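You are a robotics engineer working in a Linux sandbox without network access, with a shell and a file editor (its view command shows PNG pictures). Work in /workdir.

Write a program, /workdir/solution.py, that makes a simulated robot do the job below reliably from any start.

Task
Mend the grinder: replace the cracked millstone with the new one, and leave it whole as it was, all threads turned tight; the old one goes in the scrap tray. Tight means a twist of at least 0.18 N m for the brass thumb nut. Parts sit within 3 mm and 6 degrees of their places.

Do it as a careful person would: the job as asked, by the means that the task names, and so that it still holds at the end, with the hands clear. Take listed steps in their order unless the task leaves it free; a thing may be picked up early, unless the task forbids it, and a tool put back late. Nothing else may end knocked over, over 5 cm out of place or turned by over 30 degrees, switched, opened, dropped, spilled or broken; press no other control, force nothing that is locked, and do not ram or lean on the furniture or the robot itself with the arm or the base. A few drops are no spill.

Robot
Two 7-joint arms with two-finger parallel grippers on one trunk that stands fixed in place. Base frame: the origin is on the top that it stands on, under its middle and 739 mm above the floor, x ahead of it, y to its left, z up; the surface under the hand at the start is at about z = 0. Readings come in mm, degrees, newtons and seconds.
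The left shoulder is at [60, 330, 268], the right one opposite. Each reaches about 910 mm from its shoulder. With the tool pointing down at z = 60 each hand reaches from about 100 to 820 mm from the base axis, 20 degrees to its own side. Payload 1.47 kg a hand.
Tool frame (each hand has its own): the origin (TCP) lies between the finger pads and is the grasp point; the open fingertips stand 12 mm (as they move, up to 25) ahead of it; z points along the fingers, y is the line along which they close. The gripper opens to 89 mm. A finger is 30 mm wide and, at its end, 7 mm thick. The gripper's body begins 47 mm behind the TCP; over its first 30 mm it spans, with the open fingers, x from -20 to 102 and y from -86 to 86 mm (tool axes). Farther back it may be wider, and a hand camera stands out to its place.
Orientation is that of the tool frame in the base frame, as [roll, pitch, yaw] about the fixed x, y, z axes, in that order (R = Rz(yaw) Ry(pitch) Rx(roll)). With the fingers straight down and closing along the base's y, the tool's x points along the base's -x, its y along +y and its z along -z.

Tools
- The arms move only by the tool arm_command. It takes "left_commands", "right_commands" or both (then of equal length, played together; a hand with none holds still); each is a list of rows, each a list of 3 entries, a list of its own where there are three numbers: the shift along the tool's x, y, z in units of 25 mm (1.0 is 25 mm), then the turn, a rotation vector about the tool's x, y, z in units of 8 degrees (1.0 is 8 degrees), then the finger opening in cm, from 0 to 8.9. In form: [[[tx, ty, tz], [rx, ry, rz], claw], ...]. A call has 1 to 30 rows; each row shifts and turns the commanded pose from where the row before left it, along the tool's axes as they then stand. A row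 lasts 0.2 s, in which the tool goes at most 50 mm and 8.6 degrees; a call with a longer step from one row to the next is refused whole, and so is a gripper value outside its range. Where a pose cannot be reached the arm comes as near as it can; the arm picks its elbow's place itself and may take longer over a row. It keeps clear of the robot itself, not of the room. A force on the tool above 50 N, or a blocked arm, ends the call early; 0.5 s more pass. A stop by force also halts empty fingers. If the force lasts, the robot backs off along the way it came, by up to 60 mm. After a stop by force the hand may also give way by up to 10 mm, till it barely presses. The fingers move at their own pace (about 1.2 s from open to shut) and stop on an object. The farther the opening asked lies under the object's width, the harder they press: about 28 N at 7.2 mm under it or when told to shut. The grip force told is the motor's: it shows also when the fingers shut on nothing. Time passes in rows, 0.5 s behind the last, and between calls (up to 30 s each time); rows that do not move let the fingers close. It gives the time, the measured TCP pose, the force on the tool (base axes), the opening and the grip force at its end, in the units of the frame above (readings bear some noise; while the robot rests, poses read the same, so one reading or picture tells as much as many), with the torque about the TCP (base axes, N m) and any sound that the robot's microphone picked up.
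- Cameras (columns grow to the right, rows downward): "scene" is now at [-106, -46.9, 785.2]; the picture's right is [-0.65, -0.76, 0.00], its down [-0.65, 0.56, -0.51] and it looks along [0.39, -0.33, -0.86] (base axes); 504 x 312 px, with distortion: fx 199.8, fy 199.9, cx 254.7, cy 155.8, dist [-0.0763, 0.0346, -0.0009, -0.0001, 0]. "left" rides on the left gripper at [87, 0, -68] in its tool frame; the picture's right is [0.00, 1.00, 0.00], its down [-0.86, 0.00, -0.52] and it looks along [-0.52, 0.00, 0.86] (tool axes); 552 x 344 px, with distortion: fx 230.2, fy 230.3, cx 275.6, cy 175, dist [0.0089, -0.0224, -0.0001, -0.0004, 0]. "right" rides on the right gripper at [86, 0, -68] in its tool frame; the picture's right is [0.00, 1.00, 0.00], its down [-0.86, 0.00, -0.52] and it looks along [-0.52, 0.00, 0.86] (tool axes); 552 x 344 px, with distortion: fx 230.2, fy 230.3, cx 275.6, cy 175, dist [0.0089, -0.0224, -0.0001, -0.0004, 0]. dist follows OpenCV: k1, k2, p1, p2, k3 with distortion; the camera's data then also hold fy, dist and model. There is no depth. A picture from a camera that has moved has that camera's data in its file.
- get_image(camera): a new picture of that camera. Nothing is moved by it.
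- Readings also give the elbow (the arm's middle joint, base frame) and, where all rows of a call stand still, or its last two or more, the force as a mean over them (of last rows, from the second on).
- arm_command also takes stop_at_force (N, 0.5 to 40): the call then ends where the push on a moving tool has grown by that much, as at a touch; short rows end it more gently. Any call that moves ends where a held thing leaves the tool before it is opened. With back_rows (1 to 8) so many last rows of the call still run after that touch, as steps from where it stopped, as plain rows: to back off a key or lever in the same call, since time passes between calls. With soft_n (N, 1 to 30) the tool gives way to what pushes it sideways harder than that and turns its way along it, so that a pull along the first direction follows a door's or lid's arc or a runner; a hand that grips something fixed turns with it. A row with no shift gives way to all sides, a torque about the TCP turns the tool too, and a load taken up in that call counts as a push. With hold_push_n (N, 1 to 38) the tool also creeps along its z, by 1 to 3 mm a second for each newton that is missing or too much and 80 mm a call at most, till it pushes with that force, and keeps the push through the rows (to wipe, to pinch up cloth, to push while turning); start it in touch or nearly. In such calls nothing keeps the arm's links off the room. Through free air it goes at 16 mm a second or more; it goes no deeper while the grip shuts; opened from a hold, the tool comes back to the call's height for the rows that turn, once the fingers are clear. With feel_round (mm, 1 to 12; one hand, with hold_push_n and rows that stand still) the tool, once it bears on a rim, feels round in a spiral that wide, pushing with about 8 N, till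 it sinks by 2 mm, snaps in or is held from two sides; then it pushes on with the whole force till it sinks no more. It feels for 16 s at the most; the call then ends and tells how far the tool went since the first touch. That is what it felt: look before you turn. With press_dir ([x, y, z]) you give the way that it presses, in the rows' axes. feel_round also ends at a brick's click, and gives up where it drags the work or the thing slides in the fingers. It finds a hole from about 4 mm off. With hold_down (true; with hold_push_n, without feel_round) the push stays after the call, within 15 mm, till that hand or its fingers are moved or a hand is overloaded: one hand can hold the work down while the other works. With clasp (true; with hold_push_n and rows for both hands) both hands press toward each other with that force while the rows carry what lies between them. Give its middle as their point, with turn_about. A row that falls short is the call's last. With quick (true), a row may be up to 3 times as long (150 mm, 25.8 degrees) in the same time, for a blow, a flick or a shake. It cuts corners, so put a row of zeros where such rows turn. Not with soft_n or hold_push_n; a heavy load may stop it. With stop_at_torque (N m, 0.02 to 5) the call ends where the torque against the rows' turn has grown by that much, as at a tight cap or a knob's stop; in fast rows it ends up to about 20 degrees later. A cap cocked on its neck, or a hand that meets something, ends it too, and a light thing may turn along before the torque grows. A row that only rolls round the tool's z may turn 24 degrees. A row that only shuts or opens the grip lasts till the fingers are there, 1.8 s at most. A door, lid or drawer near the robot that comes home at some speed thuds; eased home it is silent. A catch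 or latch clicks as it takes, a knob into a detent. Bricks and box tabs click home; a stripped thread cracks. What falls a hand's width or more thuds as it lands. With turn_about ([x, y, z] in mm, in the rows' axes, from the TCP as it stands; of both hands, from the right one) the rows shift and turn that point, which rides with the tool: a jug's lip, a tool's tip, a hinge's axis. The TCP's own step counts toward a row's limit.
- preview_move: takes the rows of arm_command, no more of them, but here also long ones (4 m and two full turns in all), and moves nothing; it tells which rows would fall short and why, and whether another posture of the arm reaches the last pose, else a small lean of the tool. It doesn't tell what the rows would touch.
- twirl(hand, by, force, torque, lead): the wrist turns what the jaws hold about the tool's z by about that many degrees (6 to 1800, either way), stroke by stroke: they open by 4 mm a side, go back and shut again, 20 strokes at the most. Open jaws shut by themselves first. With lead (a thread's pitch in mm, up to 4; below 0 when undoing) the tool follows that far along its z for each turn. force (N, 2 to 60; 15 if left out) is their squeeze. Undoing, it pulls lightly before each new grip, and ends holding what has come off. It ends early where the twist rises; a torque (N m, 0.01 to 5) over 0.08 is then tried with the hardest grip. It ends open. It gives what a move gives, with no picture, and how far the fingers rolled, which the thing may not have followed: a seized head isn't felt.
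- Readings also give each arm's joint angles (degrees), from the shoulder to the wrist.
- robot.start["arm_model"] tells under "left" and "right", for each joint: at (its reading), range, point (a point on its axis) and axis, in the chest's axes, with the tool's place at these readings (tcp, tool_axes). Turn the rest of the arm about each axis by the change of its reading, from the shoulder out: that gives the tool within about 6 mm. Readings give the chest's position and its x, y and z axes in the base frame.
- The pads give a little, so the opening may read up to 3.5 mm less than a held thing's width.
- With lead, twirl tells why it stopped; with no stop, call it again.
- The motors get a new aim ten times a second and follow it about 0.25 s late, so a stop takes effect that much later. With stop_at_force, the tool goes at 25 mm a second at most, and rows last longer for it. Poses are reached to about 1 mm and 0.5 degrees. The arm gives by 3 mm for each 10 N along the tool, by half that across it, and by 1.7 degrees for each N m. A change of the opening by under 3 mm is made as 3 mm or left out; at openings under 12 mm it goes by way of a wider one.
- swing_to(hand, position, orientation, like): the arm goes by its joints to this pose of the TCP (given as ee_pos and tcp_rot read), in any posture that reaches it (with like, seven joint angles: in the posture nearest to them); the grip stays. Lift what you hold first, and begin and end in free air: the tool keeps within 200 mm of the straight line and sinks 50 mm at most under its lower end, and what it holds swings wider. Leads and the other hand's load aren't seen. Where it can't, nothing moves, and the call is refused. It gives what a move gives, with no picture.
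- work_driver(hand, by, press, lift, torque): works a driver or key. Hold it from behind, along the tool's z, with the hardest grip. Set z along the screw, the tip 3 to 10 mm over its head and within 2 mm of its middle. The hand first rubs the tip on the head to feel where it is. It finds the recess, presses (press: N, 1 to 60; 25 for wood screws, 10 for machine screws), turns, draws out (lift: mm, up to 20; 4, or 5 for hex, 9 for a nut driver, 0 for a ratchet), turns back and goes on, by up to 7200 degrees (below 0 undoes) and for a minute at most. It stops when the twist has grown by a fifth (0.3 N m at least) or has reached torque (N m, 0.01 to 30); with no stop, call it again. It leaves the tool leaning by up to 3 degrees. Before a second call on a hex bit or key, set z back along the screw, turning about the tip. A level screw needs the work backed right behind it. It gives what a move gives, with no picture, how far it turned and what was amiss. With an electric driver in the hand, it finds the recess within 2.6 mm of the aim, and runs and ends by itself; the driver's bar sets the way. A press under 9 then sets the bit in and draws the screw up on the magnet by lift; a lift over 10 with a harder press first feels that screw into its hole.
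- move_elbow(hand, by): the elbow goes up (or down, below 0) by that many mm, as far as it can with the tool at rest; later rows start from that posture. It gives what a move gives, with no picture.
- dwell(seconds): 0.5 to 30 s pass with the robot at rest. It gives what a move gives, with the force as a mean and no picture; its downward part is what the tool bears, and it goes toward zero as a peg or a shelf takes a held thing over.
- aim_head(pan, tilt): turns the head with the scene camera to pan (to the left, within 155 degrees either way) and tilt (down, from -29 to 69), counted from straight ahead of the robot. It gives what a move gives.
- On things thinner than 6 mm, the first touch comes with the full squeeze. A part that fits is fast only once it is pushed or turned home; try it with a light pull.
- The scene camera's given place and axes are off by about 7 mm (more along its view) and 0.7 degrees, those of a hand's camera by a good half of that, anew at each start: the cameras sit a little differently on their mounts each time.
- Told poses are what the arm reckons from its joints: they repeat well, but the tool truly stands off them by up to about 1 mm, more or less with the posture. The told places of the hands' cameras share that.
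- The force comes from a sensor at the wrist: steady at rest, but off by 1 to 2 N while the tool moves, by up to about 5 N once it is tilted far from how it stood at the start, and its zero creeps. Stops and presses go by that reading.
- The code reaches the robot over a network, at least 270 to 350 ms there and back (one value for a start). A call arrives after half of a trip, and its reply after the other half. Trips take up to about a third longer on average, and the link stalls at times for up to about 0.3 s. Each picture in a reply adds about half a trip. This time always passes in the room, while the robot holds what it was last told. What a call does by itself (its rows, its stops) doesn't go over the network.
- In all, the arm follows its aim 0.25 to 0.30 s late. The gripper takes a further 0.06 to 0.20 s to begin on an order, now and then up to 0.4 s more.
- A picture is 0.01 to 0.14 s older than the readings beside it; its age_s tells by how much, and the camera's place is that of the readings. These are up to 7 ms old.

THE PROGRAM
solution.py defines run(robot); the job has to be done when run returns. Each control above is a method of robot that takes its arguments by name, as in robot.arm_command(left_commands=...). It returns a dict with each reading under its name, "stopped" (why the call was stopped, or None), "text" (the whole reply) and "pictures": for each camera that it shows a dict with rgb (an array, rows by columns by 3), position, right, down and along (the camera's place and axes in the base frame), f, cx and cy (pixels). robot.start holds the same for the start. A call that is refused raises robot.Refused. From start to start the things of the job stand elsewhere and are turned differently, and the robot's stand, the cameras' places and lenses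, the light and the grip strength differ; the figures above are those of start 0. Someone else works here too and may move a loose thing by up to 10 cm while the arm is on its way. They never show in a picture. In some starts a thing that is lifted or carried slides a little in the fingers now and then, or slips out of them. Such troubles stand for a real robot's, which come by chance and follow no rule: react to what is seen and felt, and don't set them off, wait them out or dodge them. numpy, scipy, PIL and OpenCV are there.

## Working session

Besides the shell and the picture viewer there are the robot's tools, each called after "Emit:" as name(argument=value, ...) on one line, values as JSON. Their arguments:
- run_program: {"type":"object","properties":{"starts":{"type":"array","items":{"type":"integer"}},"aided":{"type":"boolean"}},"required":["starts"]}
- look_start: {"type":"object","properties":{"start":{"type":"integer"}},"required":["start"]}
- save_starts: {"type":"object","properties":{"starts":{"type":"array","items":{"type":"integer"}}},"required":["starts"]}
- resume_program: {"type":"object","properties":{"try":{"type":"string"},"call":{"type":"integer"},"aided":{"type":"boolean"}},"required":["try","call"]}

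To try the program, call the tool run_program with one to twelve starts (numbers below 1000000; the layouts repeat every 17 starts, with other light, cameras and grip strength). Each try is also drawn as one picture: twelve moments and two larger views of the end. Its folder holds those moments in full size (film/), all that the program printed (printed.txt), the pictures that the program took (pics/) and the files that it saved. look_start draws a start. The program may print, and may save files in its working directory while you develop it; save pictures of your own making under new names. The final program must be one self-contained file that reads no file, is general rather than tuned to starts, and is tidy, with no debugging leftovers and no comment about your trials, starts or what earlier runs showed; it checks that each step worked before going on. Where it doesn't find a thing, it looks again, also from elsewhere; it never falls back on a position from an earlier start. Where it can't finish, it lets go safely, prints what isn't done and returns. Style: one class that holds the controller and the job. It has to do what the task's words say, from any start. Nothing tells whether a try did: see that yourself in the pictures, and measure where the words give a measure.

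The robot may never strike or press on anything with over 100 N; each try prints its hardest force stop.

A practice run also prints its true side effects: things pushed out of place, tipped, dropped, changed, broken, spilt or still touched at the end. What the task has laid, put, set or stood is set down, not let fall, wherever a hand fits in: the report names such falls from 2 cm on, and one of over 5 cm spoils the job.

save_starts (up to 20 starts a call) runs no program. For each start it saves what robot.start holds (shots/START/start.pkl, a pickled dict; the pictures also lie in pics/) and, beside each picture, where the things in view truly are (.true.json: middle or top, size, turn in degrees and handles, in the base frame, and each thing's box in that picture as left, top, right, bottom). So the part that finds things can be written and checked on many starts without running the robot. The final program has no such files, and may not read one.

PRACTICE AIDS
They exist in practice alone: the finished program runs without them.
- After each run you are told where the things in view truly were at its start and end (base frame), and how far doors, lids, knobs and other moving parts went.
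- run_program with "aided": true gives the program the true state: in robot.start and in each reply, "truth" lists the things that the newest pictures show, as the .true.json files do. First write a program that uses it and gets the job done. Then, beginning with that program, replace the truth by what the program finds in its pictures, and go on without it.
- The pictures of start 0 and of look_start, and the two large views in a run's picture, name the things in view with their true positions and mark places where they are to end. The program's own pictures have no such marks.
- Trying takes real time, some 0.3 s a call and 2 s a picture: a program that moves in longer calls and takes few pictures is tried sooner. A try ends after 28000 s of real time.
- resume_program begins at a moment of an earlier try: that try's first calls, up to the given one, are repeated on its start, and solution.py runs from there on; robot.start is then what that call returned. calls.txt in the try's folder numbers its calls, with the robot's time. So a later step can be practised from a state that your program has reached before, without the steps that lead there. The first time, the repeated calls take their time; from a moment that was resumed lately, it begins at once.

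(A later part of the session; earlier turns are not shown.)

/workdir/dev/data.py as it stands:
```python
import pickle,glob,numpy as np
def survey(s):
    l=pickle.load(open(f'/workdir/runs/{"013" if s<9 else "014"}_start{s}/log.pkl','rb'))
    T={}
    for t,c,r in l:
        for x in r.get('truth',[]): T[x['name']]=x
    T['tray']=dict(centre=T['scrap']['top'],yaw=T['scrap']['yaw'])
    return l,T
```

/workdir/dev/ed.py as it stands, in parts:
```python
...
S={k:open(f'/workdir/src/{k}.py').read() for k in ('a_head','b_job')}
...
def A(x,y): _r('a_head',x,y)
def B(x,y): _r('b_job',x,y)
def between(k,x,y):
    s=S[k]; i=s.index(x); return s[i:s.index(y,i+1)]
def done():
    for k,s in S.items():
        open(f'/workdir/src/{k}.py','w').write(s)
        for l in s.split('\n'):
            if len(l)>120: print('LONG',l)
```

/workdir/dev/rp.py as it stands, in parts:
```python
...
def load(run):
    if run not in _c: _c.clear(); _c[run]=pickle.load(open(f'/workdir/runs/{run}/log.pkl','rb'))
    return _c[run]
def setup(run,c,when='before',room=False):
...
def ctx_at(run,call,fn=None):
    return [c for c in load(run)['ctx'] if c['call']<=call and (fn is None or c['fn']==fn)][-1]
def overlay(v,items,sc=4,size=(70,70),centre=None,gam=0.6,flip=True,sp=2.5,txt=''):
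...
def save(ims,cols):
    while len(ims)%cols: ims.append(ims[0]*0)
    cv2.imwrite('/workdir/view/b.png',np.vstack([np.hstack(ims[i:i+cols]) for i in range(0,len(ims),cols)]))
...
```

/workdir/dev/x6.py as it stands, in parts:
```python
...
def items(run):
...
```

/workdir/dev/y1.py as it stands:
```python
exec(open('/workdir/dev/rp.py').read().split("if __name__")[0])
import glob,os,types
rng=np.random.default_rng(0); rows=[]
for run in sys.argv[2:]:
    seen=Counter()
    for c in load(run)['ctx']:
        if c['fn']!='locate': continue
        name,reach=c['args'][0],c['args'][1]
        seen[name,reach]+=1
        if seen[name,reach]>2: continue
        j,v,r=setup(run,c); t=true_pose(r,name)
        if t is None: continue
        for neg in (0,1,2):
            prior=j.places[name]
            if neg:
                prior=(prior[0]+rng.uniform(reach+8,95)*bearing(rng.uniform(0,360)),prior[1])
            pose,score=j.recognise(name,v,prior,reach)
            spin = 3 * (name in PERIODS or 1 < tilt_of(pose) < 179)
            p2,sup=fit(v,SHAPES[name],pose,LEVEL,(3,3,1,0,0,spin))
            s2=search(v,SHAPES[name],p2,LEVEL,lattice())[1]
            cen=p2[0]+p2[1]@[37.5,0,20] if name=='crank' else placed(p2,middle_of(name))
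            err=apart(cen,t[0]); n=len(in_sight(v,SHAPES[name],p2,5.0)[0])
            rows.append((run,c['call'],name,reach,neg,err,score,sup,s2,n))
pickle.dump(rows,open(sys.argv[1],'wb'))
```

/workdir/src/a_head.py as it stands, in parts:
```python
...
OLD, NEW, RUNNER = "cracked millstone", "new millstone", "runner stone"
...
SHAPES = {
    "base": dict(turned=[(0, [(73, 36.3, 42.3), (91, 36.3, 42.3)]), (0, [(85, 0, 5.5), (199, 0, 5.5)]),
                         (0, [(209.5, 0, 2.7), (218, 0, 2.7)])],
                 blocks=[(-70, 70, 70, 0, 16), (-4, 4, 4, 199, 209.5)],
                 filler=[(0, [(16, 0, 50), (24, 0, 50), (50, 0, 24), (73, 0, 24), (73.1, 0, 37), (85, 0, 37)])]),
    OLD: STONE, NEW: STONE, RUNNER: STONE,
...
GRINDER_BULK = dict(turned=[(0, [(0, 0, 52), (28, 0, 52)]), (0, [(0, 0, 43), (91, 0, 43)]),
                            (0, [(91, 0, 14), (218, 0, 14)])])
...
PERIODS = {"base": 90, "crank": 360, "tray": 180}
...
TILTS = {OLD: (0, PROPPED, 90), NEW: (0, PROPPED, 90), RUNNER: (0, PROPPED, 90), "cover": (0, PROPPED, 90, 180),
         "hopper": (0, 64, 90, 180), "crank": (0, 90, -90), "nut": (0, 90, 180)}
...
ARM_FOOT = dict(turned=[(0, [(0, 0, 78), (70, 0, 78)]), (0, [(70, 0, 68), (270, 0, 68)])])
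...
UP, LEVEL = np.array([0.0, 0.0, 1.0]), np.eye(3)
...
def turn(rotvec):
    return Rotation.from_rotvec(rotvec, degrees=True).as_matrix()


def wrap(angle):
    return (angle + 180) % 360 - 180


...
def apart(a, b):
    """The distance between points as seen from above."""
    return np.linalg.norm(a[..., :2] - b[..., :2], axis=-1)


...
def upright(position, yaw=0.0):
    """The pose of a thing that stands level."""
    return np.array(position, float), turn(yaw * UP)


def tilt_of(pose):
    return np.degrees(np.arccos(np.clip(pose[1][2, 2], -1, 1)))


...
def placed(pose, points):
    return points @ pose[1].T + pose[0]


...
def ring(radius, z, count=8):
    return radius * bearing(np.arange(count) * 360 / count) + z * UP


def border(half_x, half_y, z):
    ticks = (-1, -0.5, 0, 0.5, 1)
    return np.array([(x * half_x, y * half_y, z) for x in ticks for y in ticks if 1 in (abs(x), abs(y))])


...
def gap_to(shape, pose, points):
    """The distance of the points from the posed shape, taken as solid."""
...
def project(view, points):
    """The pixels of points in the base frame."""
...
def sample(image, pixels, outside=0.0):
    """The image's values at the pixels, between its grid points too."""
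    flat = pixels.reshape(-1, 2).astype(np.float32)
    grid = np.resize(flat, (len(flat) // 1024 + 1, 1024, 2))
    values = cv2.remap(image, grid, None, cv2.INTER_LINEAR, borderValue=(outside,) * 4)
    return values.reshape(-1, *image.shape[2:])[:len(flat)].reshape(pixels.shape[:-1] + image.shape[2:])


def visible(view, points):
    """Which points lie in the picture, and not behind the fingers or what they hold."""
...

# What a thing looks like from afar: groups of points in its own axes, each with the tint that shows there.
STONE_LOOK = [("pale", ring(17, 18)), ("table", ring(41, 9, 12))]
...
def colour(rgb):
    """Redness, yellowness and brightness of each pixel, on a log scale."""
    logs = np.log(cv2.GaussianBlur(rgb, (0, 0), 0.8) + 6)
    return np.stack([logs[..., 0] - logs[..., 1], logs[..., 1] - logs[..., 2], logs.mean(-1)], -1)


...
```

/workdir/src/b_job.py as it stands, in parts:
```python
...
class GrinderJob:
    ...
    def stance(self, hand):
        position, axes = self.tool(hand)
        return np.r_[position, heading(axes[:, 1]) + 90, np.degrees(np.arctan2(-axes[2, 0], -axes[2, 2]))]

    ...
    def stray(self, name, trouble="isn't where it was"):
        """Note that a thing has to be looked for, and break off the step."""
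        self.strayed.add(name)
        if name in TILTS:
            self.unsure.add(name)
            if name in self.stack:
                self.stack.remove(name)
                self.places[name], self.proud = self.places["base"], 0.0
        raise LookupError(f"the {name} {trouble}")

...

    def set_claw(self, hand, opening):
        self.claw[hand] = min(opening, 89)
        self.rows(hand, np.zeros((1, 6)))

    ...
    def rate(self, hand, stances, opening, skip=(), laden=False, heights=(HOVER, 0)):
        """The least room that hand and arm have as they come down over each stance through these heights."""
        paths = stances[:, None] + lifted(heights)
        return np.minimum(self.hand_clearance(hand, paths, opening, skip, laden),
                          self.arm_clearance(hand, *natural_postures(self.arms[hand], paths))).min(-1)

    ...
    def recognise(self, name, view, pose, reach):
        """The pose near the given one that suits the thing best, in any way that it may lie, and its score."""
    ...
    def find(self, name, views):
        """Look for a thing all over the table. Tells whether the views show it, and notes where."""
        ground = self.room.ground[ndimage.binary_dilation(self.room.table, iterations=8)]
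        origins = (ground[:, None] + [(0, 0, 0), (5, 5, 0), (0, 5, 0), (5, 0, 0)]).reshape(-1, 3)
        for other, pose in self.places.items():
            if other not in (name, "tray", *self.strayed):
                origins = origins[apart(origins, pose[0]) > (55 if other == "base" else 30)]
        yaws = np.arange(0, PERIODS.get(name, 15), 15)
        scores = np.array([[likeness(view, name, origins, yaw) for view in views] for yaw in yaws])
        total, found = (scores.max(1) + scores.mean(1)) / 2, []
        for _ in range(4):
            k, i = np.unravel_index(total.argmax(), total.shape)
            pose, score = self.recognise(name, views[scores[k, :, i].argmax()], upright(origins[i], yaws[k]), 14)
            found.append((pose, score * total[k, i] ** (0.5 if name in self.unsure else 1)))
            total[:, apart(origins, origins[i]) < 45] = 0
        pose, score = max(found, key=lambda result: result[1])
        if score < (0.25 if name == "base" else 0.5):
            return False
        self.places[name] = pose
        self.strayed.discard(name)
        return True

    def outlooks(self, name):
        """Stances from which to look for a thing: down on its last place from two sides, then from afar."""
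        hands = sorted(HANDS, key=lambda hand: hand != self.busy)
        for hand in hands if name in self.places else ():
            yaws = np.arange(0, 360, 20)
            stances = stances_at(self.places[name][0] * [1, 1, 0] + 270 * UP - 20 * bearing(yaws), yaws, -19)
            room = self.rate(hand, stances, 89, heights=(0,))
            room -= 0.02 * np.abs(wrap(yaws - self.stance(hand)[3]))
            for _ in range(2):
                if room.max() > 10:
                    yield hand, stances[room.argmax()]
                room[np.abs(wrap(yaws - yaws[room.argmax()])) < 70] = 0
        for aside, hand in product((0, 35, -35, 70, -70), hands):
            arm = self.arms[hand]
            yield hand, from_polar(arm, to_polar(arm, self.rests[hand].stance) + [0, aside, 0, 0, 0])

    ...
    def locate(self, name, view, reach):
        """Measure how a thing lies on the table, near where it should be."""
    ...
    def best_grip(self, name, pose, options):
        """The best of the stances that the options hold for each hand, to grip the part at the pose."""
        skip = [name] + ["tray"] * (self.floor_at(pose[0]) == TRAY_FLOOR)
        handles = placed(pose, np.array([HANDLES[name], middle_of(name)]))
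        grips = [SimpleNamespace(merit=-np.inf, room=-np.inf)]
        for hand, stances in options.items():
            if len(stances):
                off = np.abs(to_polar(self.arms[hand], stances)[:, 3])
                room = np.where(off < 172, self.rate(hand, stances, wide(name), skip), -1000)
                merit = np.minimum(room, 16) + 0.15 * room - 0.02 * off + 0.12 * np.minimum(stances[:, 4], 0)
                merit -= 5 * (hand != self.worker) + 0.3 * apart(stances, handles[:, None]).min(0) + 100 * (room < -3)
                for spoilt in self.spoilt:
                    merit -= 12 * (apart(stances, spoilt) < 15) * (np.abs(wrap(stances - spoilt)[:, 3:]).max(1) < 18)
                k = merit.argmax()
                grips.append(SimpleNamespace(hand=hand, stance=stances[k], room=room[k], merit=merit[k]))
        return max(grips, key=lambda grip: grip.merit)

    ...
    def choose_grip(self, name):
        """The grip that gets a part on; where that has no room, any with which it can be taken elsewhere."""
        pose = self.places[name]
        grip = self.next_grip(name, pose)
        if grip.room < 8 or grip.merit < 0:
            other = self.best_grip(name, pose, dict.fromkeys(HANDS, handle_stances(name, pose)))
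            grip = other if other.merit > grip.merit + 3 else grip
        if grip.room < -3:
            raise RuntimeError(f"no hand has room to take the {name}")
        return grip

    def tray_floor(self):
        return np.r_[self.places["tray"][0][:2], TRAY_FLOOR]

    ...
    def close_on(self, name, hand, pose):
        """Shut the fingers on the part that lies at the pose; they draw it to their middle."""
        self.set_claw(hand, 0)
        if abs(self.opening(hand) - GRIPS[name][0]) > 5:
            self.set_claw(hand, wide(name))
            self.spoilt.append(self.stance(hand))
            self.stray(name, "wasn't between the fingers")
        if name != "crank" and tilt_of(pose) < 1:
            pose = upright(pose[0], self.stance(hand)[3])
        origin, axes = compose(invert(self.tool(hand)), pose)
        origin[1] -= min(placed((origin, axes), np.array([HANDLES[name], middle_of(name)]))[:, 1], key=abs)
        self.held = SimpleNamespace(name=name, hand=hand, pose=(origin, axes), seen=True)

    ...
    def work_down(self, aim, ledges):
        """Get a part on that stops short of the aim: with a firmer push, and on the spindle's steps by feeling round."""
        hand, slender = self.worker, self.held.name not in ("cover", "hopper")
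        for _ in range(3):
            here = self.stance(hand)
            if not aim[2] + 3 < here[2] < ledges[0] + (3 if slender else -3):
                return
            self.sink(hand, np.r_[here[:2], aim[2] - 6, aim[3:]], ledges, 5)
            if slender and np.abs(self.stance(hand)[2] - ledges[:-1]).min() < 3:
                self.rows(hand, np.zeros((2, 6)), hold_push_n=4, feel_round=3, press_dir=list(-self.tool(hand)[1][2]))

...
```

View /workdir/view/b.png

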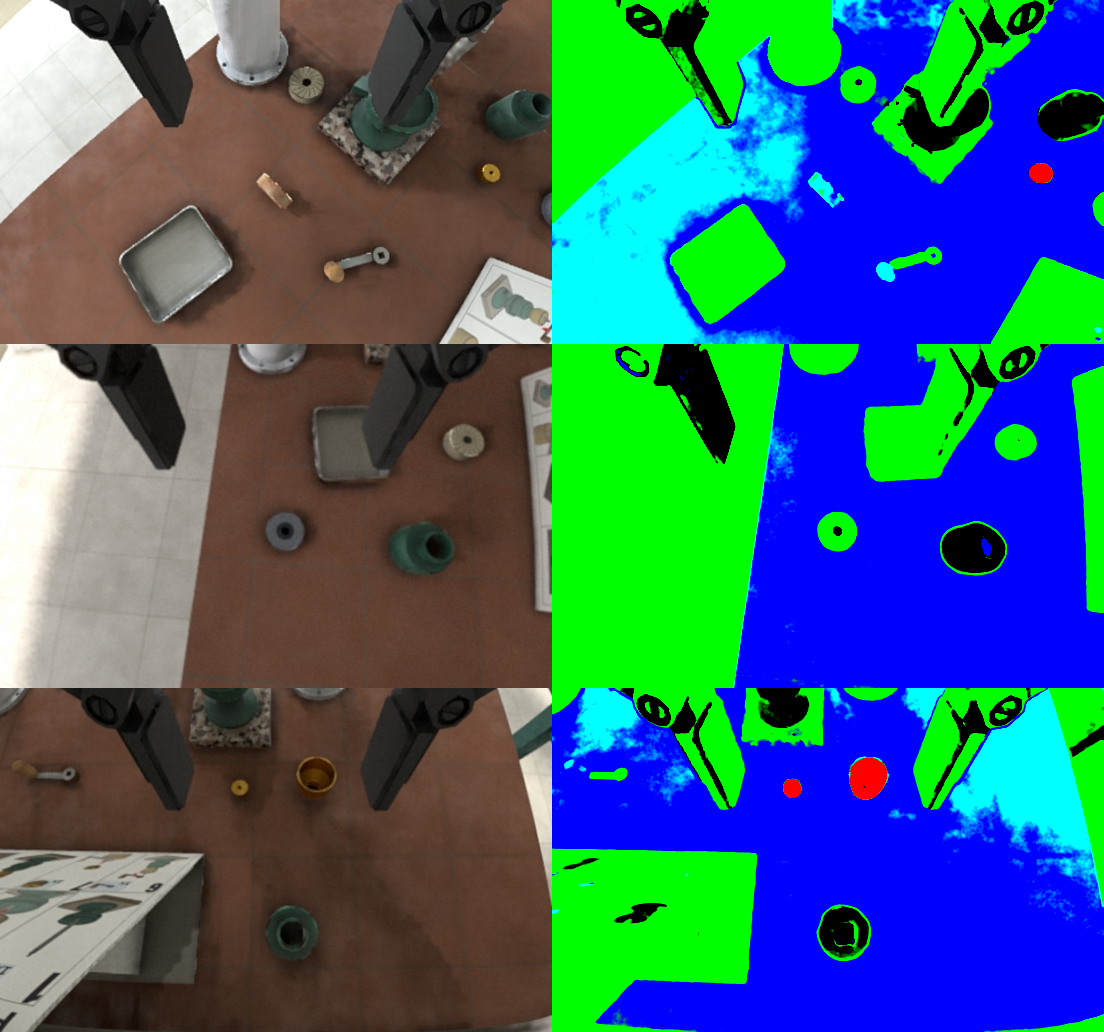

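```bash
cd /workdir && export OMP_NUM_THREADS=1 OPENBLAS_NUM_THREADS=1 && cat > dev/y4.py <<'EOF'
exec(open('/workdir/dev/rp.py').read().split("if __name__")[0])
np.set_printoptions(precision=2)
out={}
for run in sys.argv[1:]:
    seen=set()
    for c in load(run)['ctx']:
        if c['fn']!='locate' or 'result' not in c: continue
        name,reach=c['args'][:2]
        if reach==6 or name in seen or name in ('crank',): continue
        seen.add(name)
        j,v,r=setup(run,c); pose=c['result']
        cam=[k for n,k,_ in load(run)['log'][:c['call']+1] if n=='get_image'][-1]['camera']
        col=colour(v.rgb)-j.table_colour[cam]
        t=v.tints['table']; loc=cv2.GaussianBlur(t*col[...,2].astype(np.float32),(0,0),40)/(cv2.GaussianBlur(t,(0,0),40)+1e-3)
        col[...,2]-=loc
        pts={'cover':ring(26,44,24),'hopper':ring(20,50,24),'nut':ring(8,16,24),'tray':border(45,35,4)}.get(name,ring(18,18,24))
        P=placed(pose,pts); P=P[visible(v,P)]
        s=sample(col.astype(np.float32),project(v,P))
        out.setdefault(name,[]).append(f'{run[4:]} {np.median(s,0)}')
for k,v in out.items(): print(k); print('  '+'\n  '.join(v))
EOF
python dev/y4.py 019_start1 022_start0 022_start12 022_start14 022_start3 022_start4 022_start8 022_start9 | paste - - - - - - - - - | sed -E 's/start[0-9]+//g; s/ +/ /g'
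```

```text
nut	 [-0.08 0.77 0.37]	 [-0.08 0.78 0.19]	 [-0.08 0.78 0.39]	 [-0.09 0.78 0.34]	 [-0.08 0.79 0.33]	 [-0.08 0.78 0.35]	 [-0.08 0.78 0.05]	 [-0.1 0.83 0.35]
hopper	 [ 0.28 1.04 -0.96]	 [ 0.31 1.09 -0.76]	 [ 0.31 0.95 -0.72]	 [ 0.32 1.13 -0.63]	 [ 0.23 1.16 -0.88]	 [ 0.3 1.07 -0.85]	 [ 0.1 1.06 -0.76]	 [ 0.32 0.75 -0.51]
cover	 [-0.64 -0.07 -0.14]	 [-0.52 -0.16 -0.02]	 [-0.51 -0.16 0. ]	 [-0.65 -0.09 -0.23]	 [-0.56 -0.09 -0.16]	 [-0.59 -0.11 -0.25]	 [-0.57 -0.12 -0.28]	 [-0.58 -0.14 -0.14]
runner stone	 [-0.39 -0.25 0.29]	 [-0.4 -0.27 0.28]	 [-0.38 -0.27 0.28]	 [-0.4 -0.27 0.23]	 [-0.4 -0.27 0.27]	 [-0.39 -0.27 0.26]	 [-0.39 -0.27 0.22]	 [-0.36 -0.17 0.05]
tray	 [-0.35 -0.19 0.6 ]	 [-0.34 -0.13 0.17]	 [-0.36 -0.21 0.85]	 [-0.36 -0.19 0.49]	 [-0.35 -0.17 0.43]	 [-0.36 -0.2 0.83]	 [-0.34 -0.16 0.34]	 [-0.35 -0.18 0.53]
cracked millstone	 [-0.07 0.03 0.3 ]	 [-0.08 0.02 0.33]	 [-0.07 -0. 0.4 ]	 [-0.06 0.01 0.33]	 [-0.07 0.02 0.38]	 [-0.07 0.02 0.29]	 [-0.08 0.02 0.26]	 [-0.08 0.01 0.31]
new millstone	 [-0.29 -0.04 0.86]	 [-0.3 -0.04 0.77]	 [-0.28 -0.05 0.8 ]	 [-0.29 -0.04 0.71]	 [-0.31 -0.05 0.77]	 [-0.29 -0.04 0.62]	 [-0.31 -0.06 0.72]	 [-0.32 -0.08 0.89]
```

```bash
cd /workdir && export OMP_NUM_THREADS=1 OPENBLAS_NUM_THREADS=1 && mkdir -p bak/v2b && cp src/*.py bak/v2b/ && cat dev/ed.py dev/v1.py dev/h1.py && sed -n 325,363p src/a_head.py && wc -l dev/sim.py
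```

```text
"""Tiny edit helper: from ed import *; A(old,new); B(old,new); done()"""
S={k:open(f'/workdir/src/{k}.py').read() for k in ('a_head','b_job')}
def _r(k,x,y):
    assert S[k].count(x)==1,(S[k].count(x),x); S[k]=S[k].replace(x,y)
def A(x,y): _r('a_head',x,y)
def B(x,y): _r('b_job',x,y)
def between(k,x,y):
    s=S[k]; i=s.index(x); return s[i:s.index(y,i+1)]
def done():
    for k,s in S.items():
        open(f'/workdir/src/{k}.py','w').write(s)
        for l in s.split('\n'):
            if len(l)>120: print('LONG',l)
"""Offline check of calibrate/find on the survey pictures."""
import sys; sys.path[:0]=['/workdir/dev']
src=open('/workdir/dev/sim.py').read(); exec(src[:src.index("if __name__")])
for s in [int(a) for a in sys.argv[1:]] or range(17):
    j,V,T=job_for(s); t0=time.time(); j.map_room(V); out=[]
    for name,tn in (('base','grinder base'),('tray','tray'),(NEW,NEW)):
        ok=j.find(name,V)
        if ok:
            p=j.places[name]; e=p[0][:2]-T[tn]['centre'][:2]
            y=wrap(heading(p[1][:,0])-T['crank' if name=='base' and 'crank' in T else tn]['yaw'])
            out.append(f"{name[:4]} {e}"+(f" y{y:.0f}" if name!=NEW else ''))
        else: out.append(f'{name} NOT FOUND')
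    print(s,*out,[ (j.mounts[h][0][0],round(j.mounts[h][1],2)) for h in HANDS],f'{time.time()-t0:.0f}s',flush=True)
def HOOK(job, P):
    def pick(job, name):
        res = []
        for hand, hover in (('right', [300, -270, 300, 15, 30.]), ('left', [330, -200, 330, -30, 10.])):
            job.claw[hand] = 72
            job.travel(hand, np.array(hover))
            for yaw in (-30, -15, 0, 15, 30, 45, 75, 90, 105, 120):
                for lean in (10, 20, 30, 38, 50):
                    st = np.array([128, -238, 29, yaw, lean], float)
                    poses = [job.tool(hand)] + [(s[:3], attitudes(s)) for s in (st + [100, 0, 200, 0, 0], st + [30, 0, 70, 0, 0], st)]
                    rows = [[(d[:3] / 25).tolist(), (d[3:] / 8).tolist(), 7.2] for d in (step_between(a, b) for a, b in zip(poses, poses[1:]))]
                    r = P.r.preview_move(**{hand + '_commands': rows})
                    res.append((hand, st, {k: v for k, v in r.items() if k != 'pictures'}))
            pickle.dump(res, open('probe.pkl', 'wb'))
        raise ZeroDivisionError
    GrinderJob.pick = pick
def arm_frames(arm, joints):
    """The tool's place and axes, and a point and the axis of each joint, for each row of joint angles."""
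    axes, shift = np.tile(LEVEL, (len(joints), 1, 1)), np.zeros((len(joints), 3))
    turns = turn(((joints - arm.at)[..., None] * arm.axes).reshape(-1, 3)).reshape(-1, 7, 3, 3)
    points, directions = [], []
    for k in range(7):
        points.append(axes @ arm.points[k] + shift)
        directions.append(axes @ arm.axes[k])
        axes = axes @ turns[:, k]
        shift = points[-1] - axes @ arm.points[k]
    return axes @ arm.tcp + shift, axes @ arm.tool, np.stack(points, 1), np.stack(directions, 1)


def postures(arm, joints, paths):
    """The joint angles along each path of stances when the arm moves least, and whether it gets there."""
    joints = np.array(np.broadcast_to(joints, (len(paths), 7)), float)
    found, reached = [], []
    for stances in np.swapaxes(paths, 0, 1):
        aims = attitudes(stances)
        for _ in range(3):
            tcp, axes, points, directions = arm_frames(arm, joints)
            twist = np.cross(axes, aims, axis=1).sum(2) / 2
            error = np.c_[(stances[:, :3] - tcp) / 300, twist]
            slopes = np.concatenate([np.cross(directions, tcp[:, None] - points) / 300, directions], -1)
            step = slopes @ np.linalg.solve(np.swapaxes(slopes, 1, 2) @ slopes + 1e-3 * np.eye(6), error[..., None])
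            joints = np.clip(joints + np.degrees(np.clip(step[..., 0], -0.3, 0.3)), *arm.limits)
        found.append(joints)
        reached.append((np.abs(error).max(1) < 0.01) & ((axes * aims).sum((1, 2)) > 2))
    return np.stack(found, 1), np.stack(reached, 1)


def natural_postures(arm, paths):
    """The joint angles along each short path of stances, coming from the arm reaching straight out at it."""
    seed = np.tile([0.0, -20, 0, 120, 0, 80, 0], (len(paths), 1))
    tcp = arm_frames(arm, seed[:1])[0][0]
    goal = to_polar(arm, paths[:, 0])
    start = goal * [0, 1, 0, 0, 0] + [apart(tcp, arm.foot), 0, tcp[2], 0, 0]
    seed[:, 0] = wrap(goal[:, 1] - heading(tcp - arm.foot)) * np.sign(arm.axes[0, 2])
    lead_in = start[:, None] + (goal - start)[:, None] * np.linspace(0, 1, 10)[:, None]
91 dev/sim.py
```

```bash
cd /workdir && cat dev/sim.py
```

```text
"""Offline kinematic dry run of the whole job: real survey pictures, perfect vision, no physics."""
import sys,time; sys.path[:0]=['/workdir/dev']
exec(open('/workdir/src/a_head.py').read()+open('/workdir/src/b_job.py').read())
from data import *
np.set_printoptions(precision=1, suppress=True, linewidth=220)
class Fake:
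    Refused=ValueError
    def __init__(s,start): s.start=start; s.next=None
    def get_image(s,camera): return s.next
def put(j,h,st,q=None):
    j.state[h+'_ee_pos']=st[:3]-j.offset(h); j.state[h+'_tcp_rot']=Rotation.from_matrix(attitudes(st)).as_euler('xyz',degrees=True)
    j.state[h+'_joint angles']=natural_postures(j.arms[h],st[None,None])[0][0,0] if q is None else q
def job_for(s,cls=GrinderJob):
    l,T=survey(s); r=Fake(l[0][2]); j=cls(r); V=[]
    for t,c,rep in l[1:]:
        if t!='survey': continue
        r.next=rep
        if c!='scene':
            p,R=compose(camera_pose(rep['pictures'][c]),invert(HAND_CAMERA))
            j.state[c+'_ee_pos']=p; j.state[c+'_tcp_rot']=Rotation.from_matrix(R).as_euler('xyz',degrees=True)
            st=j.stance(c); put(j,c,st); j.rests[c]=SimpleNamespace(stance=st,joints=j.joints(c))
        V.append(GrinderJob.look(j,c))
    return j,V,T
class Dry(GrinderJob):
    def note(s,*a): s.out.append(' '.join(str(x) for x in a))
    def look(s,c): return SimpleNamespace(tints={},load=None)
    def follow(s,h,path,**o):
        s.busy=h; path=np.array(path); P=[s.stance(h)]
        for st in path:
            ch=np.r_[st[:3]-P[-1][:3],wrap(st[3:]-P[-1][3:])]; n=int(max(np.linalg.norm(ch[:3])/44,np.hypot(*ch[3:])/7))+1; P+=list(P[-1]+ch*np.arange(1,n+1)[:,None]/n)
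        q,ok=postures(s.arms[h],s.joints(h),np.array(P[1:])[None]); put(s,h,P[-1],q[0,-1]); s.n+=len(P); s.state[h+'_opening']=s.claw[h] or s.opening(h)
        if not ok.all(): s.note('UNREACHED',h,P[-1])
        if q[0,:,3].min()<40: s.note('J4',round(q[0,:,3].min()))
    def rows(s,h,steps,**o): s.busy=h
    def call(s,c,**k):
        if c=='move_elbow': put(s,k['hand'],s.stance(k['hand'])); s.n+=10
    def close_on(s,name,h,pose):
        s.state[h+'_opening']=GRIPS[name][0]; GrinderJob.close_on(s,name,h,pose)
    def unscrew(s,st): s.close_on('nut',s.worker,upright(np.r_[st[:2],211]))
    def screw_down(s): s.approach(); s.tight=True
    def thread_holds(s): return True
    def locate(s,name,v,reach):
        if name in s.moves and reach==6:
            s.true[name]=s.moves.pop(name)(s); s.note('MOVED',name[:4],s.true[name][0],round(tilt_of(s.true[name]))); s.stray(name)
        return s.places[name]
    def find(s,name,views): s.places[name]=s.true[name]; s.strayed.discard(name); return True
    def locate_base(s,v,h): pass
    def locate_load(s,v): pass
    def locate_top(s,v): s.proud=0; return s.places['base'][0]+SEATS[s.stack[-1]]*UP,s.places['base'][1]
    def feel_in(s,aim): s.follow(s.worker,[aim])
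    def inspect(s):
        s.choose_station(); s.travel(s.worker,s.over_grinder('nut')[1]); s.inspected=True
        s.note(s.worker,round(wrap(s.station_yaw-heading(s.places['base'][0]-s.arms[s.worker].foot))))
    def set_down(s,point,yaw):
        name,h=s.held.name,s.held.hand; st=s.load_stances(point,yaw); s.travel(h,st+lifted(HOVER)); s.follow(h,[st]); o,A=s.load_pose()
        s.places[name]=(o,A) if A[2,2]<.98 else upright(np.r_[o[:2],point[2]],heading(A[:,0])); s.let_go(); s.rise(h,st[2]+HOVER); s.marks.append((point,yaw))
        if name==OLD or h!=s.worker or abs(st[4]-GRIPS[name][2])>1: s.note('set',name[:4],h[0],round(st[4]),'tray'*bool(point[2]))
    def choose_grip(s,name):
        g=GrinderJob.choose_grip(s,name)
        if g.room<12 or g.hand!=s.worker or g.stance[4]!=GRIPS[name][2]: s.note('grip',name[:4],g.hand[0],g.stance[4],'room',round(g.room))
        return g
    def advance(s):
        try: GrinderJob.advance(s)
        except LookupError as e:
            if 'where it was' not in str(e): s.note('!!',e)
            raise
    def get_ready(s): pass
def draw(j,T=None):
    H=(j.room.gaps<0).sum(-1)*10
    im=np.zeros(H.shape+(3,),np.uint8); im[j.room.table]=(60,80,140); im[H>0]=np.stack([H*0+100,H*.9,H*.9],-1)[H>0]
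    im=cv2.resize(im[::-1,::-1],None,fx=2,fy=2,interpolation=0)
    P=lambda x,y:(int((1095-y)/5),int((1095-x)/5))
    n,d=j.room.wall; t=np.array([-n[1],n[0],0]); cv2.line(im,P(*(n*d+900*t)[:2]),P(*(n*d-900*t)[:2]),(0,0,255),1)
    for k,pose in j.first.items():
        for p in placed(pose,hull(SHAPES[k])): cv2.circle(im,P(*p[:2]),0,(0,255,0))
    if T and 'grinder leaflet' in T:
        x=T['grinder leaflet']; b=cv2.boxPoints(((x['centre'][0],x['centre'][1]),tuple(x['size'][:2]),x['yaw'])); cv2.polylines(im,[np.array([P(*p) for p in b])],True,(255,255,255),1)
    for y in (330,-330): cv2.circle(im,P(60,y),10,(255,0,0),1)
    for p,y in j.marks+[(j.places['base'][0],j.station_yaw or 0)]: cv2.circle(im,P(*p[:2]),4,(255,255,0)); cv2.line(im,P(*p[:2]),P(*(p+80*bearing(y))[:2]),(255,255,0),1)
    return im[40:-40,50:-30]
def save(ims,cols):
    while len(ims)%cols: ims.append(ims[0]*0)
    cv2.imwrite('/workdir/view/b.png',np.vstack([np.hstack(ims[i:i+cols]) for i in range(0,len(ims),cols)]))
def dry(s,moves=None,quiet=False):
    j,V,T=job_for(s,Dry); t0=time.time(); j.out=[]; j.marks=[]; j.n=0; j.moves=moves or {}; j.true={}
    for name,tn in (('base','grinder base'),('tray','tray'),(NEW,NEW)): j.places[name]=upright([*T[tn]['centre'][:2],0],T[tn]['yaw'])
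    j.first=dict(j.places); j.map_room(V); j.run()
    print(s,'OK' if j.tight else 'FAIL','|'.join(j.out)[:700],'rows',j.n,f'{time.time()-t0:.0f}s',flush=True)
    return j,T
if __name__=='__main__':
    save([draw(*dry(s)) for s in [int(a) for a in sys.argv[1:]] or range(17)],4)
```

```bash
cd /workdir && export OMP_NUM_THREADS=1 OPENBLAS_NUM_THREADS=1 && PYTHONPATH=dev python - <<'EOF'
from ed import *
old=S['a_head'][S['a_head'].index('# What a thing looks like from afar'):]
A(old,'''# Windows of redness, yellowness and brightness, on a log scale and relative to the table.
ANY = (-9, 9)
TINTS = {"table": ((-0.18, 9), (-9, 0.3), ANY), "green": ((-9, -0.47), ANY, ANY), "brass": ((-0.3, 9), (0.35, 9), ANY),
         "pale": ((-0.5, -0.18), (-9, 0.35), (-0.7, 9)), "tan": ((-0.2, 0.05), (-0.12, 0.2), (0.15, 9)),
         "sand": ((-0.47, -0.18), (-0.15, 0.3), (0, 9)), "slate": ((-0.5, -0.22), (-0.45, -0.12), (-0.7, 0.7))}
# What a thing looks like from afar: the tint at points on its body and that at points around it, in its own axes.
LOOKS = {
    "base": [("green", np.vstack([ring(38, 88), ring(42, 25)])), ("other", border(58, 58, 16))],
    OLD: [("tan", ring(17, 18)), ("plain", ring(41, 9, 12))],
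    NEW: [("sand", ring(17, 18)), ("table", ring(41, 9, 12))],
    RUNNER: [("slate", ring(17, 18)), ("table", ring(41, 9, 12))],
    "cover": [("green", ring(26, 44)), ("table", ring(56, 25, 12))],
    "hopper": [("brass", ring(20, 50)), ("table", ring(48, 30, 12))],
    "crank": [("pale", np.array([(-6, 0, 12), (7, 0, 12), (22, 0, 4), (34, 0, 4), (46, 0, 4)])),
              ("table", np.array([(x, y, 2) for x in (0, 20, 40) for y in (-20, 20)] + [(-22, 0, 6)]))],
    "nut": [("brass", ring(8, 16)), ("table", ring(27, 8, 12))],
    "tray": [("pale", np.vstack([border(50, 40, 8), ring(18, 4)])), ("table", border(80, 70, 10))],
}


def colour(rgb):
    """Redness, yellowness and brightness of each pixel, on a log scale."""
    logs = np.log(cv2.GaussianBlur(rgb, (0, 0), 0.8) + 6)
    return np.stack([logs[..., 0] - logs[..., 1], logs[..., 1] - logs[..., 2], logs.mean(-1)], -1)


def tint_maps(rgb, table):
    """For each tint, how much each pixel has it. table is the table's colour as this camera sees it."""
    colours = colour(rgb) - table

    def share(tint):
        low, high = np.transpose(TINTS[tint])
        return np.clip(0.5 + np.minimum(colours - low, high - colours) / 0.08, 0, 1).prod(-1).astype(np.float32)

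    bright, is_table = colours[..., 2].copy(), share("table")
    lit, weight = (cv2.GaussianBlur(image, (0, 0), 40) for image in (is_table * bright, is_table))
    colours[..., 2] -= lit / (weight + 0.01)
    return dict({tint: share(tint) for tint in TINTS}, bright=bright, other=1 - is_table, plain=1 - share("tan"))


def likeness(view, name, origins, axes):
    """How well the tints on the named thing and around it suit it at each origin, from 0 to 1."""
    return [sample(view.tints[tint], project(view, origins[..., None, :] + points @ axes.T)).mean(-1)
            for tint, points in LOOKS[name]]
''')
B(between('b_job','        for other, pose in self.places.items():\n            if other not in (name, "tray"','        self.places[name] = pose\n        self.strayed.discard'),
'''        others = [(GRINDER_BULK if other == "base" else SHAPES[other], pose) for other, pose in self.places.items()
                  if other not in (name, "tray", *self.strayed)]
        for shape, pose in others + [(ARM_FOOT, upright(arm.foot)) for arm in self.arms.values()]:
            origins = origins[gap_to(shape, pose, origins + 10 * UP) > 0]
        yaws = np.arange(0, PERIODS.get(name, 15), 15)
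        scores = np.prod([[likeness(view, name, origins, turn(yaw * UP)) for view in views] for yaw in yaws], 2)
        total, found = (scores.max(1) + scores.mean(1)) / 2, []
        for _ in range(4):
            k, i = np.unravel_index(total.argmax(), total.shape)
            view = views[scores[k, :, i].argmax()]
            pose, score = self.recognise(name, view, upright(origins[i], yaws[k]), 24 if name in self.unsure else 14)
            found.append((pose, score * np.sqrt(total[k, i] * likeness(view, name, *pose)[0])))
            total[:, apart(origins, origins[i]) < 45] = 0
        pose, score = max(found, key=lambda result: result[1])
        if score < (0.25 if name == "base" else 0.4):
            return False
''')
B('''        self.strayed.add(name)
        if name in TILTS:''','''        self.strayed.add(name)
        self.spoilt.append(self.stance(self.busy))
        if name in TILTS:''')
B('''            self.spoilt.append(self.stance(hand))
            self.stray(name, "wasn't''','''            self.stray(name, "wasn't''')
B('''    def set_claw(self, hand, opening):''','''    def shunned(self, stances):
        """How often each stance, or one much like it, hasn't worked."""
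        return sum((apart(stances, spoilt) < 15) * (np.abs(wrap(stances - spoilt)[:, 3:]).max(1) < 18)
                   for spoilt in self.spoilt)

    def set_claw(self, hand, opening):''')
B('''                for spoilt in self.spoilt:
                    merit -= 12 * (apart(stances, spoilt) < 15) * (np.abs(wrap(stances - spoilt)[:, 3:]).max(1) < 18)
''','''                merit -= 12 * self.shunned(stances)
''')
B('''            room = self.rate(hand, stances, 89, heights=(0,))
            room -= 0.02 * np.abs(wrap(yaws - self.stance(hand)[3]))
''','''            room = np.minimum(self.rate(hand, stances, 89, heights=(0,)), 30)
            room -= 0.02 * np.abs(wrap(yaws - self.stance(hand)[3])) + 8 * self.shunned(stances)
''')
B('''            raise RuntimeError(f"no hand has room to take the {name}")''','''            self.stray(name, "lies where no hand has room to take it")''')
B('''        """Get a part on that stops short of the aim: with a firmer push, and on the spindle's steps by feeling round."""''',
'''        """Get on with a part that stops short of the aim: by a firmer push, and on the spindle by feeling round."""''')
done()
EOF
sed -i 's/rows.append((run,c\[.call.\],name,reach,neg,err,score,sup,s2,n))/rows.append((run,c["call"],name,reach,neg,err,score,sup,s2,n,float(likeness(v,name,*p2)[0])))/' dev/y1.py
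(python dev/y1.py /tmp/y1a.pkl 019_start1 022_start0 022_start12 022_start14 022_start3 & python dev/y1.py /tmp/y1b.pkl 022_start4 022_start8 022_start9 023_start9; wait)
cat > dev/y2.py <<'EOF'
import pickle,numpy as np
R=pickle.load(open('/tmp/y1a.pkl','rb'))+pickle.load(open('/tmp/y1b.pkl','rb'))
good=[r for r in R if r[5]<5 and r[4]==0]; bad=[r for r in R if r[5]>=5]
print(len(good),len(bad))
f=lambda r:f'{r[0]} #{r[1]} {r[2]} reach {r[3]} neg {r[4]} err {r[5]:.0f} s {r[6]:.2f} sup {r[7]:.2f} n {r[9]} tint {r[10]:.2f}'
for r in sorted(good,key=lambda r:r[10])[:14]: print('G',f(r))
for r in sorted(bad,key=lambda r:-r[7]-r[6])[:16]: print('B',f(r))
EOF
python dev/y2.py
```

```text
173 353
G 022_start0 #198 cover reach 6 neg 0 err 1 s 0.71 sup 0.77 n 88 tint 0.25
G 022_start4 #191 cover reach 6 neg 0 err 1 s 0.78 sup 0.71 n 88 tint 0.37
G 022_start3 #224 cover reach 6 neg 0 err 1 s 0.72 sup 0.75 n 89 tint 0.42
G 022_start12 #201 cover reach 6 neg 0 err 2 s 0.69 sup 0.64 n 89 tint 0.46
G 022_start0 #162 cracked millstone reach 9 neg 0 err 2 s 0.92 sup 0.62 n 71 tint 0.51
G 022_start8 #207 cover reach 6 neg 0 err 1 s 0.67 sup 0.82 n 90 tint 0.53
G 019_start1 #219 cover reach 6 neg 0 err 1 s 0.76 sup 0.80 n 90 tint 0.56
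G 022_start8 #162 cracked millstone reach 9 neg 0 err 1 s 0.84 sup 0.70 n 70 tint 0.57
G 022_start0 #133 cover reach 9 neg 0 err 1 s 0.86 sup 0.88 n 114 tint 0.64
G 022_start4 #207 hopper reach 6 neg 0 err 1 s 0.79 sup 0.61 n 104 tint 0.64
G 022_start3 #162 cracked millstone reach 9 neg 0 err 1 s 0.92 sup 0.60 n 71 tint 0.65
G 019_start1 #169 cracked millstone reach 9 neg 0 err 1 s 0.96 sup 0.70 n 71 tint 0.65
G 022_start0 #196 cover reach 24 neg 0 err 1 s 0.84 sup 0.86 n 112 tint 0.69
G 022_start14 #217 cover reach 6 neg 0 err 1 s 0.71 sup 0.81 n 99 tint 0.72
B 022_start3 #254 crank reach 24 neg 1 err 106 s 0.73 sup 0.88 n 6 tint 0.77
B 022_start8 #157 tray reach 24 neg 1 err 27 s 0.77 sup 0.70 n 57 tint 0.58
B 019_start1 #164 tray reach 24 neg 1 err 32 s 0.66 sup 0.66 n 70 tint 0.69
B 023_start9 #164 new millstone reach 6 neg 1 err 83 s 0.50 sup 0.60 n 30 tint 0.15
B 022_start0 #164 new millstone reach 24 neg 1 err 72 s 0.59 sup 0.50 n 9 tint 0.00
B 022_start4 #222 crank reach 6 neg 2 err 31 s 0.59 sup 0.46 n 18 tint 1.00
B 022_start0 #228 crank reach 6 neg 2 err 10 s 0.48 sup 0.54 n 77 tint 0.58
B 022_start9 #222 runner stone reach 6 neg 1 err 52 s 0.56 sup 0.46 n 65 tint 0.79
B 023_start9 #239 hopper reach 24 neg 1 err 62 s 0.55 sup 0.47 n 93 tint 0.77
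B 022_start12 #217 hopper reach 6 neg 2 err 9 s 0.53 sup 0.47 n 103 tint 0.99
B 022_start12 #238 crank reach 24 neg 1 err 85 s 1.00 sup 0.00 n 0 tint 0.16
B 022_start14 #247 crank reach 24 neg 2 err 15 s 0.50 sup 0.48 n 110 tint 1.00
B 022_start9 #155 tray reach 24 neg 1 err 42 s 0.35 sup 0.62 n 57 tint 0.42
B 022_start3 #157 tray reach 24 neg 2 err 15 s 0.48 sup 0.50 n 106 tint 1.00
B 023_start9 #155 tray reach 24 neg 1 err 28 s 0.48 sup 0.49 n 61 tint 0.54
B 022_start0 #157 tray reach 24 neg 2 err 47 s 0.41 sup 0.54 n 61 tint 0.50
```

```bash
cd /workdir && export OMP_NUM_THREADS=1 OPENBLAS_NUM_THREADS=1 && PYTHONPATH=dev python - <<'EOF'
from ed import *
B('''        if score < 0.45 or support < 0.4:
            self.stray(name)''','''        if support < 0.4 or score + support < 0.92:
            self.stray(name)''')
B('''            self.locate("tray", view, 24)
            point = self.tray_floor()
''','''            if apart(self.locate("tray", view, 40)[0], point) > 15:
                raise LookupError("the tray has been moved")
            point = self.tray_floor()
''')
done()
EOF
cat > dev/y5.py <<'EOF'
# find on recorded seek pictures: every part as if strayed; prints the best score and whether it is the known place
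src=open('/workdir/dev/rp.py').read().split("if __name__")[0].replace("open('/workdir/src/b_job.py').read()","open('/workdir/src/b_job.py').read().replace('        if score < (0.25 if','        self.last=pose,score\\n        if score < (0.25 if')")
exec(src)
import time
for a in sys.argv[1:]:
    run,k=a.split(':')
    c=ctx_at(run,int(k),'find'); j,v,r=setup(run,c,room=True); out=[]
    known=dict(c['after']['places']); stack=list(j.stack)
    for name in (OLD,NEW,RUNNER,'cover','hopper','crank','nut'):
        if name in stack: continue
        j.places=dict(known); j.strayed={name}; j.unsure={name}; t0=time.time()
        j.find(name,[v]); pose,score=j.last
        d=apart(pose[0],known[name][0]) if name in known else -1
        out.append(f'{name[:5]} {score:.2f} d{d:.0f} t{tilt_of(pose):.0f} {time.time()-t0:.0f}s')
    print(a,' | '.join(out),flush=True)
EOF
(python dev/y5.py 022_start5:160 022_start5:121 022_start4:144 022_start12:197 > /tmp/a.txt & python dev/y5.py 019_start1:215 022_start3:170 022_start8:172 022_start9:272 023_start9:237 > /tmp/b.txt; wait); cat /tmp/a.txt /tmp/b.txt; (python dev/v1.py 0 1 2 3 4 5 6 7 8 | cut -c1-75 & python dev/v1.py 9 10 11 12 13 14 15 16 | cut -c1-75; wait)
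```

```text
022_start5:160 crack 0.48 d342 t90 1s | new m 0.95 d11 t0 1s | runne 0.31 d580 t90 1s | cover 0.57 d2 t18 2s | hoppe 0.03 d189 t0 1s | crank 0.83 d3 t0 1s | nut 0.92 d3 t0 0s
022_start5:121 new m 0.67 d7 t90 1s | hoppe 0.72 d0 t180 2s | crank 0.60 d147 t90 1s | nut 1.00 d2 t0 1s
022_start4:144 new m 0.93 d1 t0 1s | runne 0.99 d1 t0 1s | cover 0.74 d2 t0 3s | hoppe 0.00 d814 t0 0s | crank 0.19 d962 t0 1s | nut 0.00 d713 t0 0s
022_start12:197 crack 0.10 d576 t18 1s | cover 0.83 d0 t0 2s | hoppe 0.88 d1 t0 2s | crank 0.71 d1 t0 1s | nut 0.96 d1 t0 1s
019_start1:215 crack 0.31 d295 t90 1s | cover 0.80 d0 t0 3s | hoppe 0.88 d2 t0 2s | crank 0.48 d512 t0 1s | nut 0.54 d587 t90 1s
022_start3:170 crack 0.88 d2 t0 1s | new m 1.00 d0 t0 1s | runne 0.90 d2 t0 1s | cover 0.30 d366 t18 3s | hoppe 0.82 d0 t0 2s | crank 0.78 d1104 t0 1s | nut 0.49 d551 t90 1s
022_start8:172 crack 0.84 d2 t0 1s | new m 0.99 d0 t0 1s | runne 0.87 d2 t0 1s | cover 0.25 d380 t90 3s | hoppe 0.85 d1 t0 2s | crank 0.90 d328 t90 1s | nut 0.41 d114 t90 1s
022_start9:272 crack 0.25 d404 t90 1s | cover 0.84 d0 t0 2s | hoppe 0.81 d2 t0 2s | crank 0.85 d2 t0 1s | nut 1.00 d3 t0 1s
023_start9:237 crack 0.07 d397 t0 1s | hoppe 0.98 d0 t0 2s | crank 0.74 d4 t0 1s | nut 0.99 d4 t0 1s
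9 base [ -2. -11.] y-0 tray [ 8. -5.] y177 new  [ 2. -6.] [(array([ 86.6,  
10 base [ 1. -6.] y-0 tray [-1. -4.] y-179 new  [ 6. -7.] [(array([ 81.4,  
11 base [4. 2.] y0 tray [ 0. -8.] y-179 new  [-2. -3.] [(array([ 82.8,   1.
12 base [-3.  0.] y-3 tray [-7.  6.] y-180 new  [-1. -7.] [(array([ 89.5,  
13 base [-6.  4.] y0 tray [-5. -1.] y-179 new  [4. 2.] [(array([ 85.2,  -0.
14 base [ 6. -5.] y-0 tray [ 5. -3.] y-180 new  [ 5. -5.] [(array([ 89.3,  
15 base [ 4. -1.] y-0 tray [-5.  3.] y-180 new  [-3. -1.] [(array([ 85.3,  
16 base [ 9. -8.] y0 tray [1. 1.] y-179 new  [ 2. -1.] [(array([ 83.1,  -0.
0 base [7. 4.] y-0 tray [-5. 15.] y-6 new  [ 2. -1.] [(array([ 88. ,  -1.4,
1 base [-16.   0.] y0 tray [ 6. -1.] y-176 new  [-6.  3.] [(array([ 88.7,  
2 base [ 541. -609.] y-90 tray [ 4. -3.] y-179 new  [-1.  1.] [(array([ 92.
3 base [ 16. -21.] y-0 tray [ 4. -2.] y0 new  [ 5. -3.] [(array([ 84.1,   2
4 base [-3. -4.] y-180 tray [ 5. -2.] y179 new  [3. 0.] [(array([ 89.8,   3
5 base [-8. -1.] y-0 tray [-21.   6.] y-178 new  [-11.   3.] [(array([ 86.4
6 base [1. 5.] y0 tray [1. 3.] y-178 new  [ 1. -3.] [(array([ 86.3,   0.7, 
7 base [-1.  6.] y-0 tray [-3.  5.] y-178 new  [2. 2.] [(array([ 90.1,  -1.
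8 base [ 4. -7.] y0 tray [-4. -6.] y0 new  [  6. -11.] [(array([ 79.6,   5.
```

```bash
cd /workdir && export OMP_NUM_THREADS=1 OPENBLAS_NUM_THREADS=1 && cat > dev/y6.py <<'EOF'
exec(open('/workdir/dev/y5.py').read().split("for a in sys.argv")[0])
ims=[]
for a in sys.argv[1:]:
    run,k,name=a.split(':'); name=dict(old=OLD,new=NEW,runner=RUNNER).get(name,name)
    c=ctx_at(run,int(k),'find'); j,v,r=setup(run,c,room=True)
    j.places=dict(c['after']['places']); j.strayed={name}; j.unsure={name}
    j.find(name,[v]); pose,score=j.last
    ims.append(overlay(v,[(SHAPES[name],pose)],3,(50,50),txt=f'{name[:5]} {score:.2f} {np.linalg.norm(pose[0]-v.eye[0]):.0f}'))
save(ims,5)
EOF
python dev/y6.py 022_start5:160:old 022_start5:160:cover 022_start5:121:new 022_start5:121:crank 019_start1:215:crank 019_start1:215:nut 022_start3:170:crank 022_start3:170:nut 022_start8:172:crank 022_start8:172:nut
```

```text
(no output)
```

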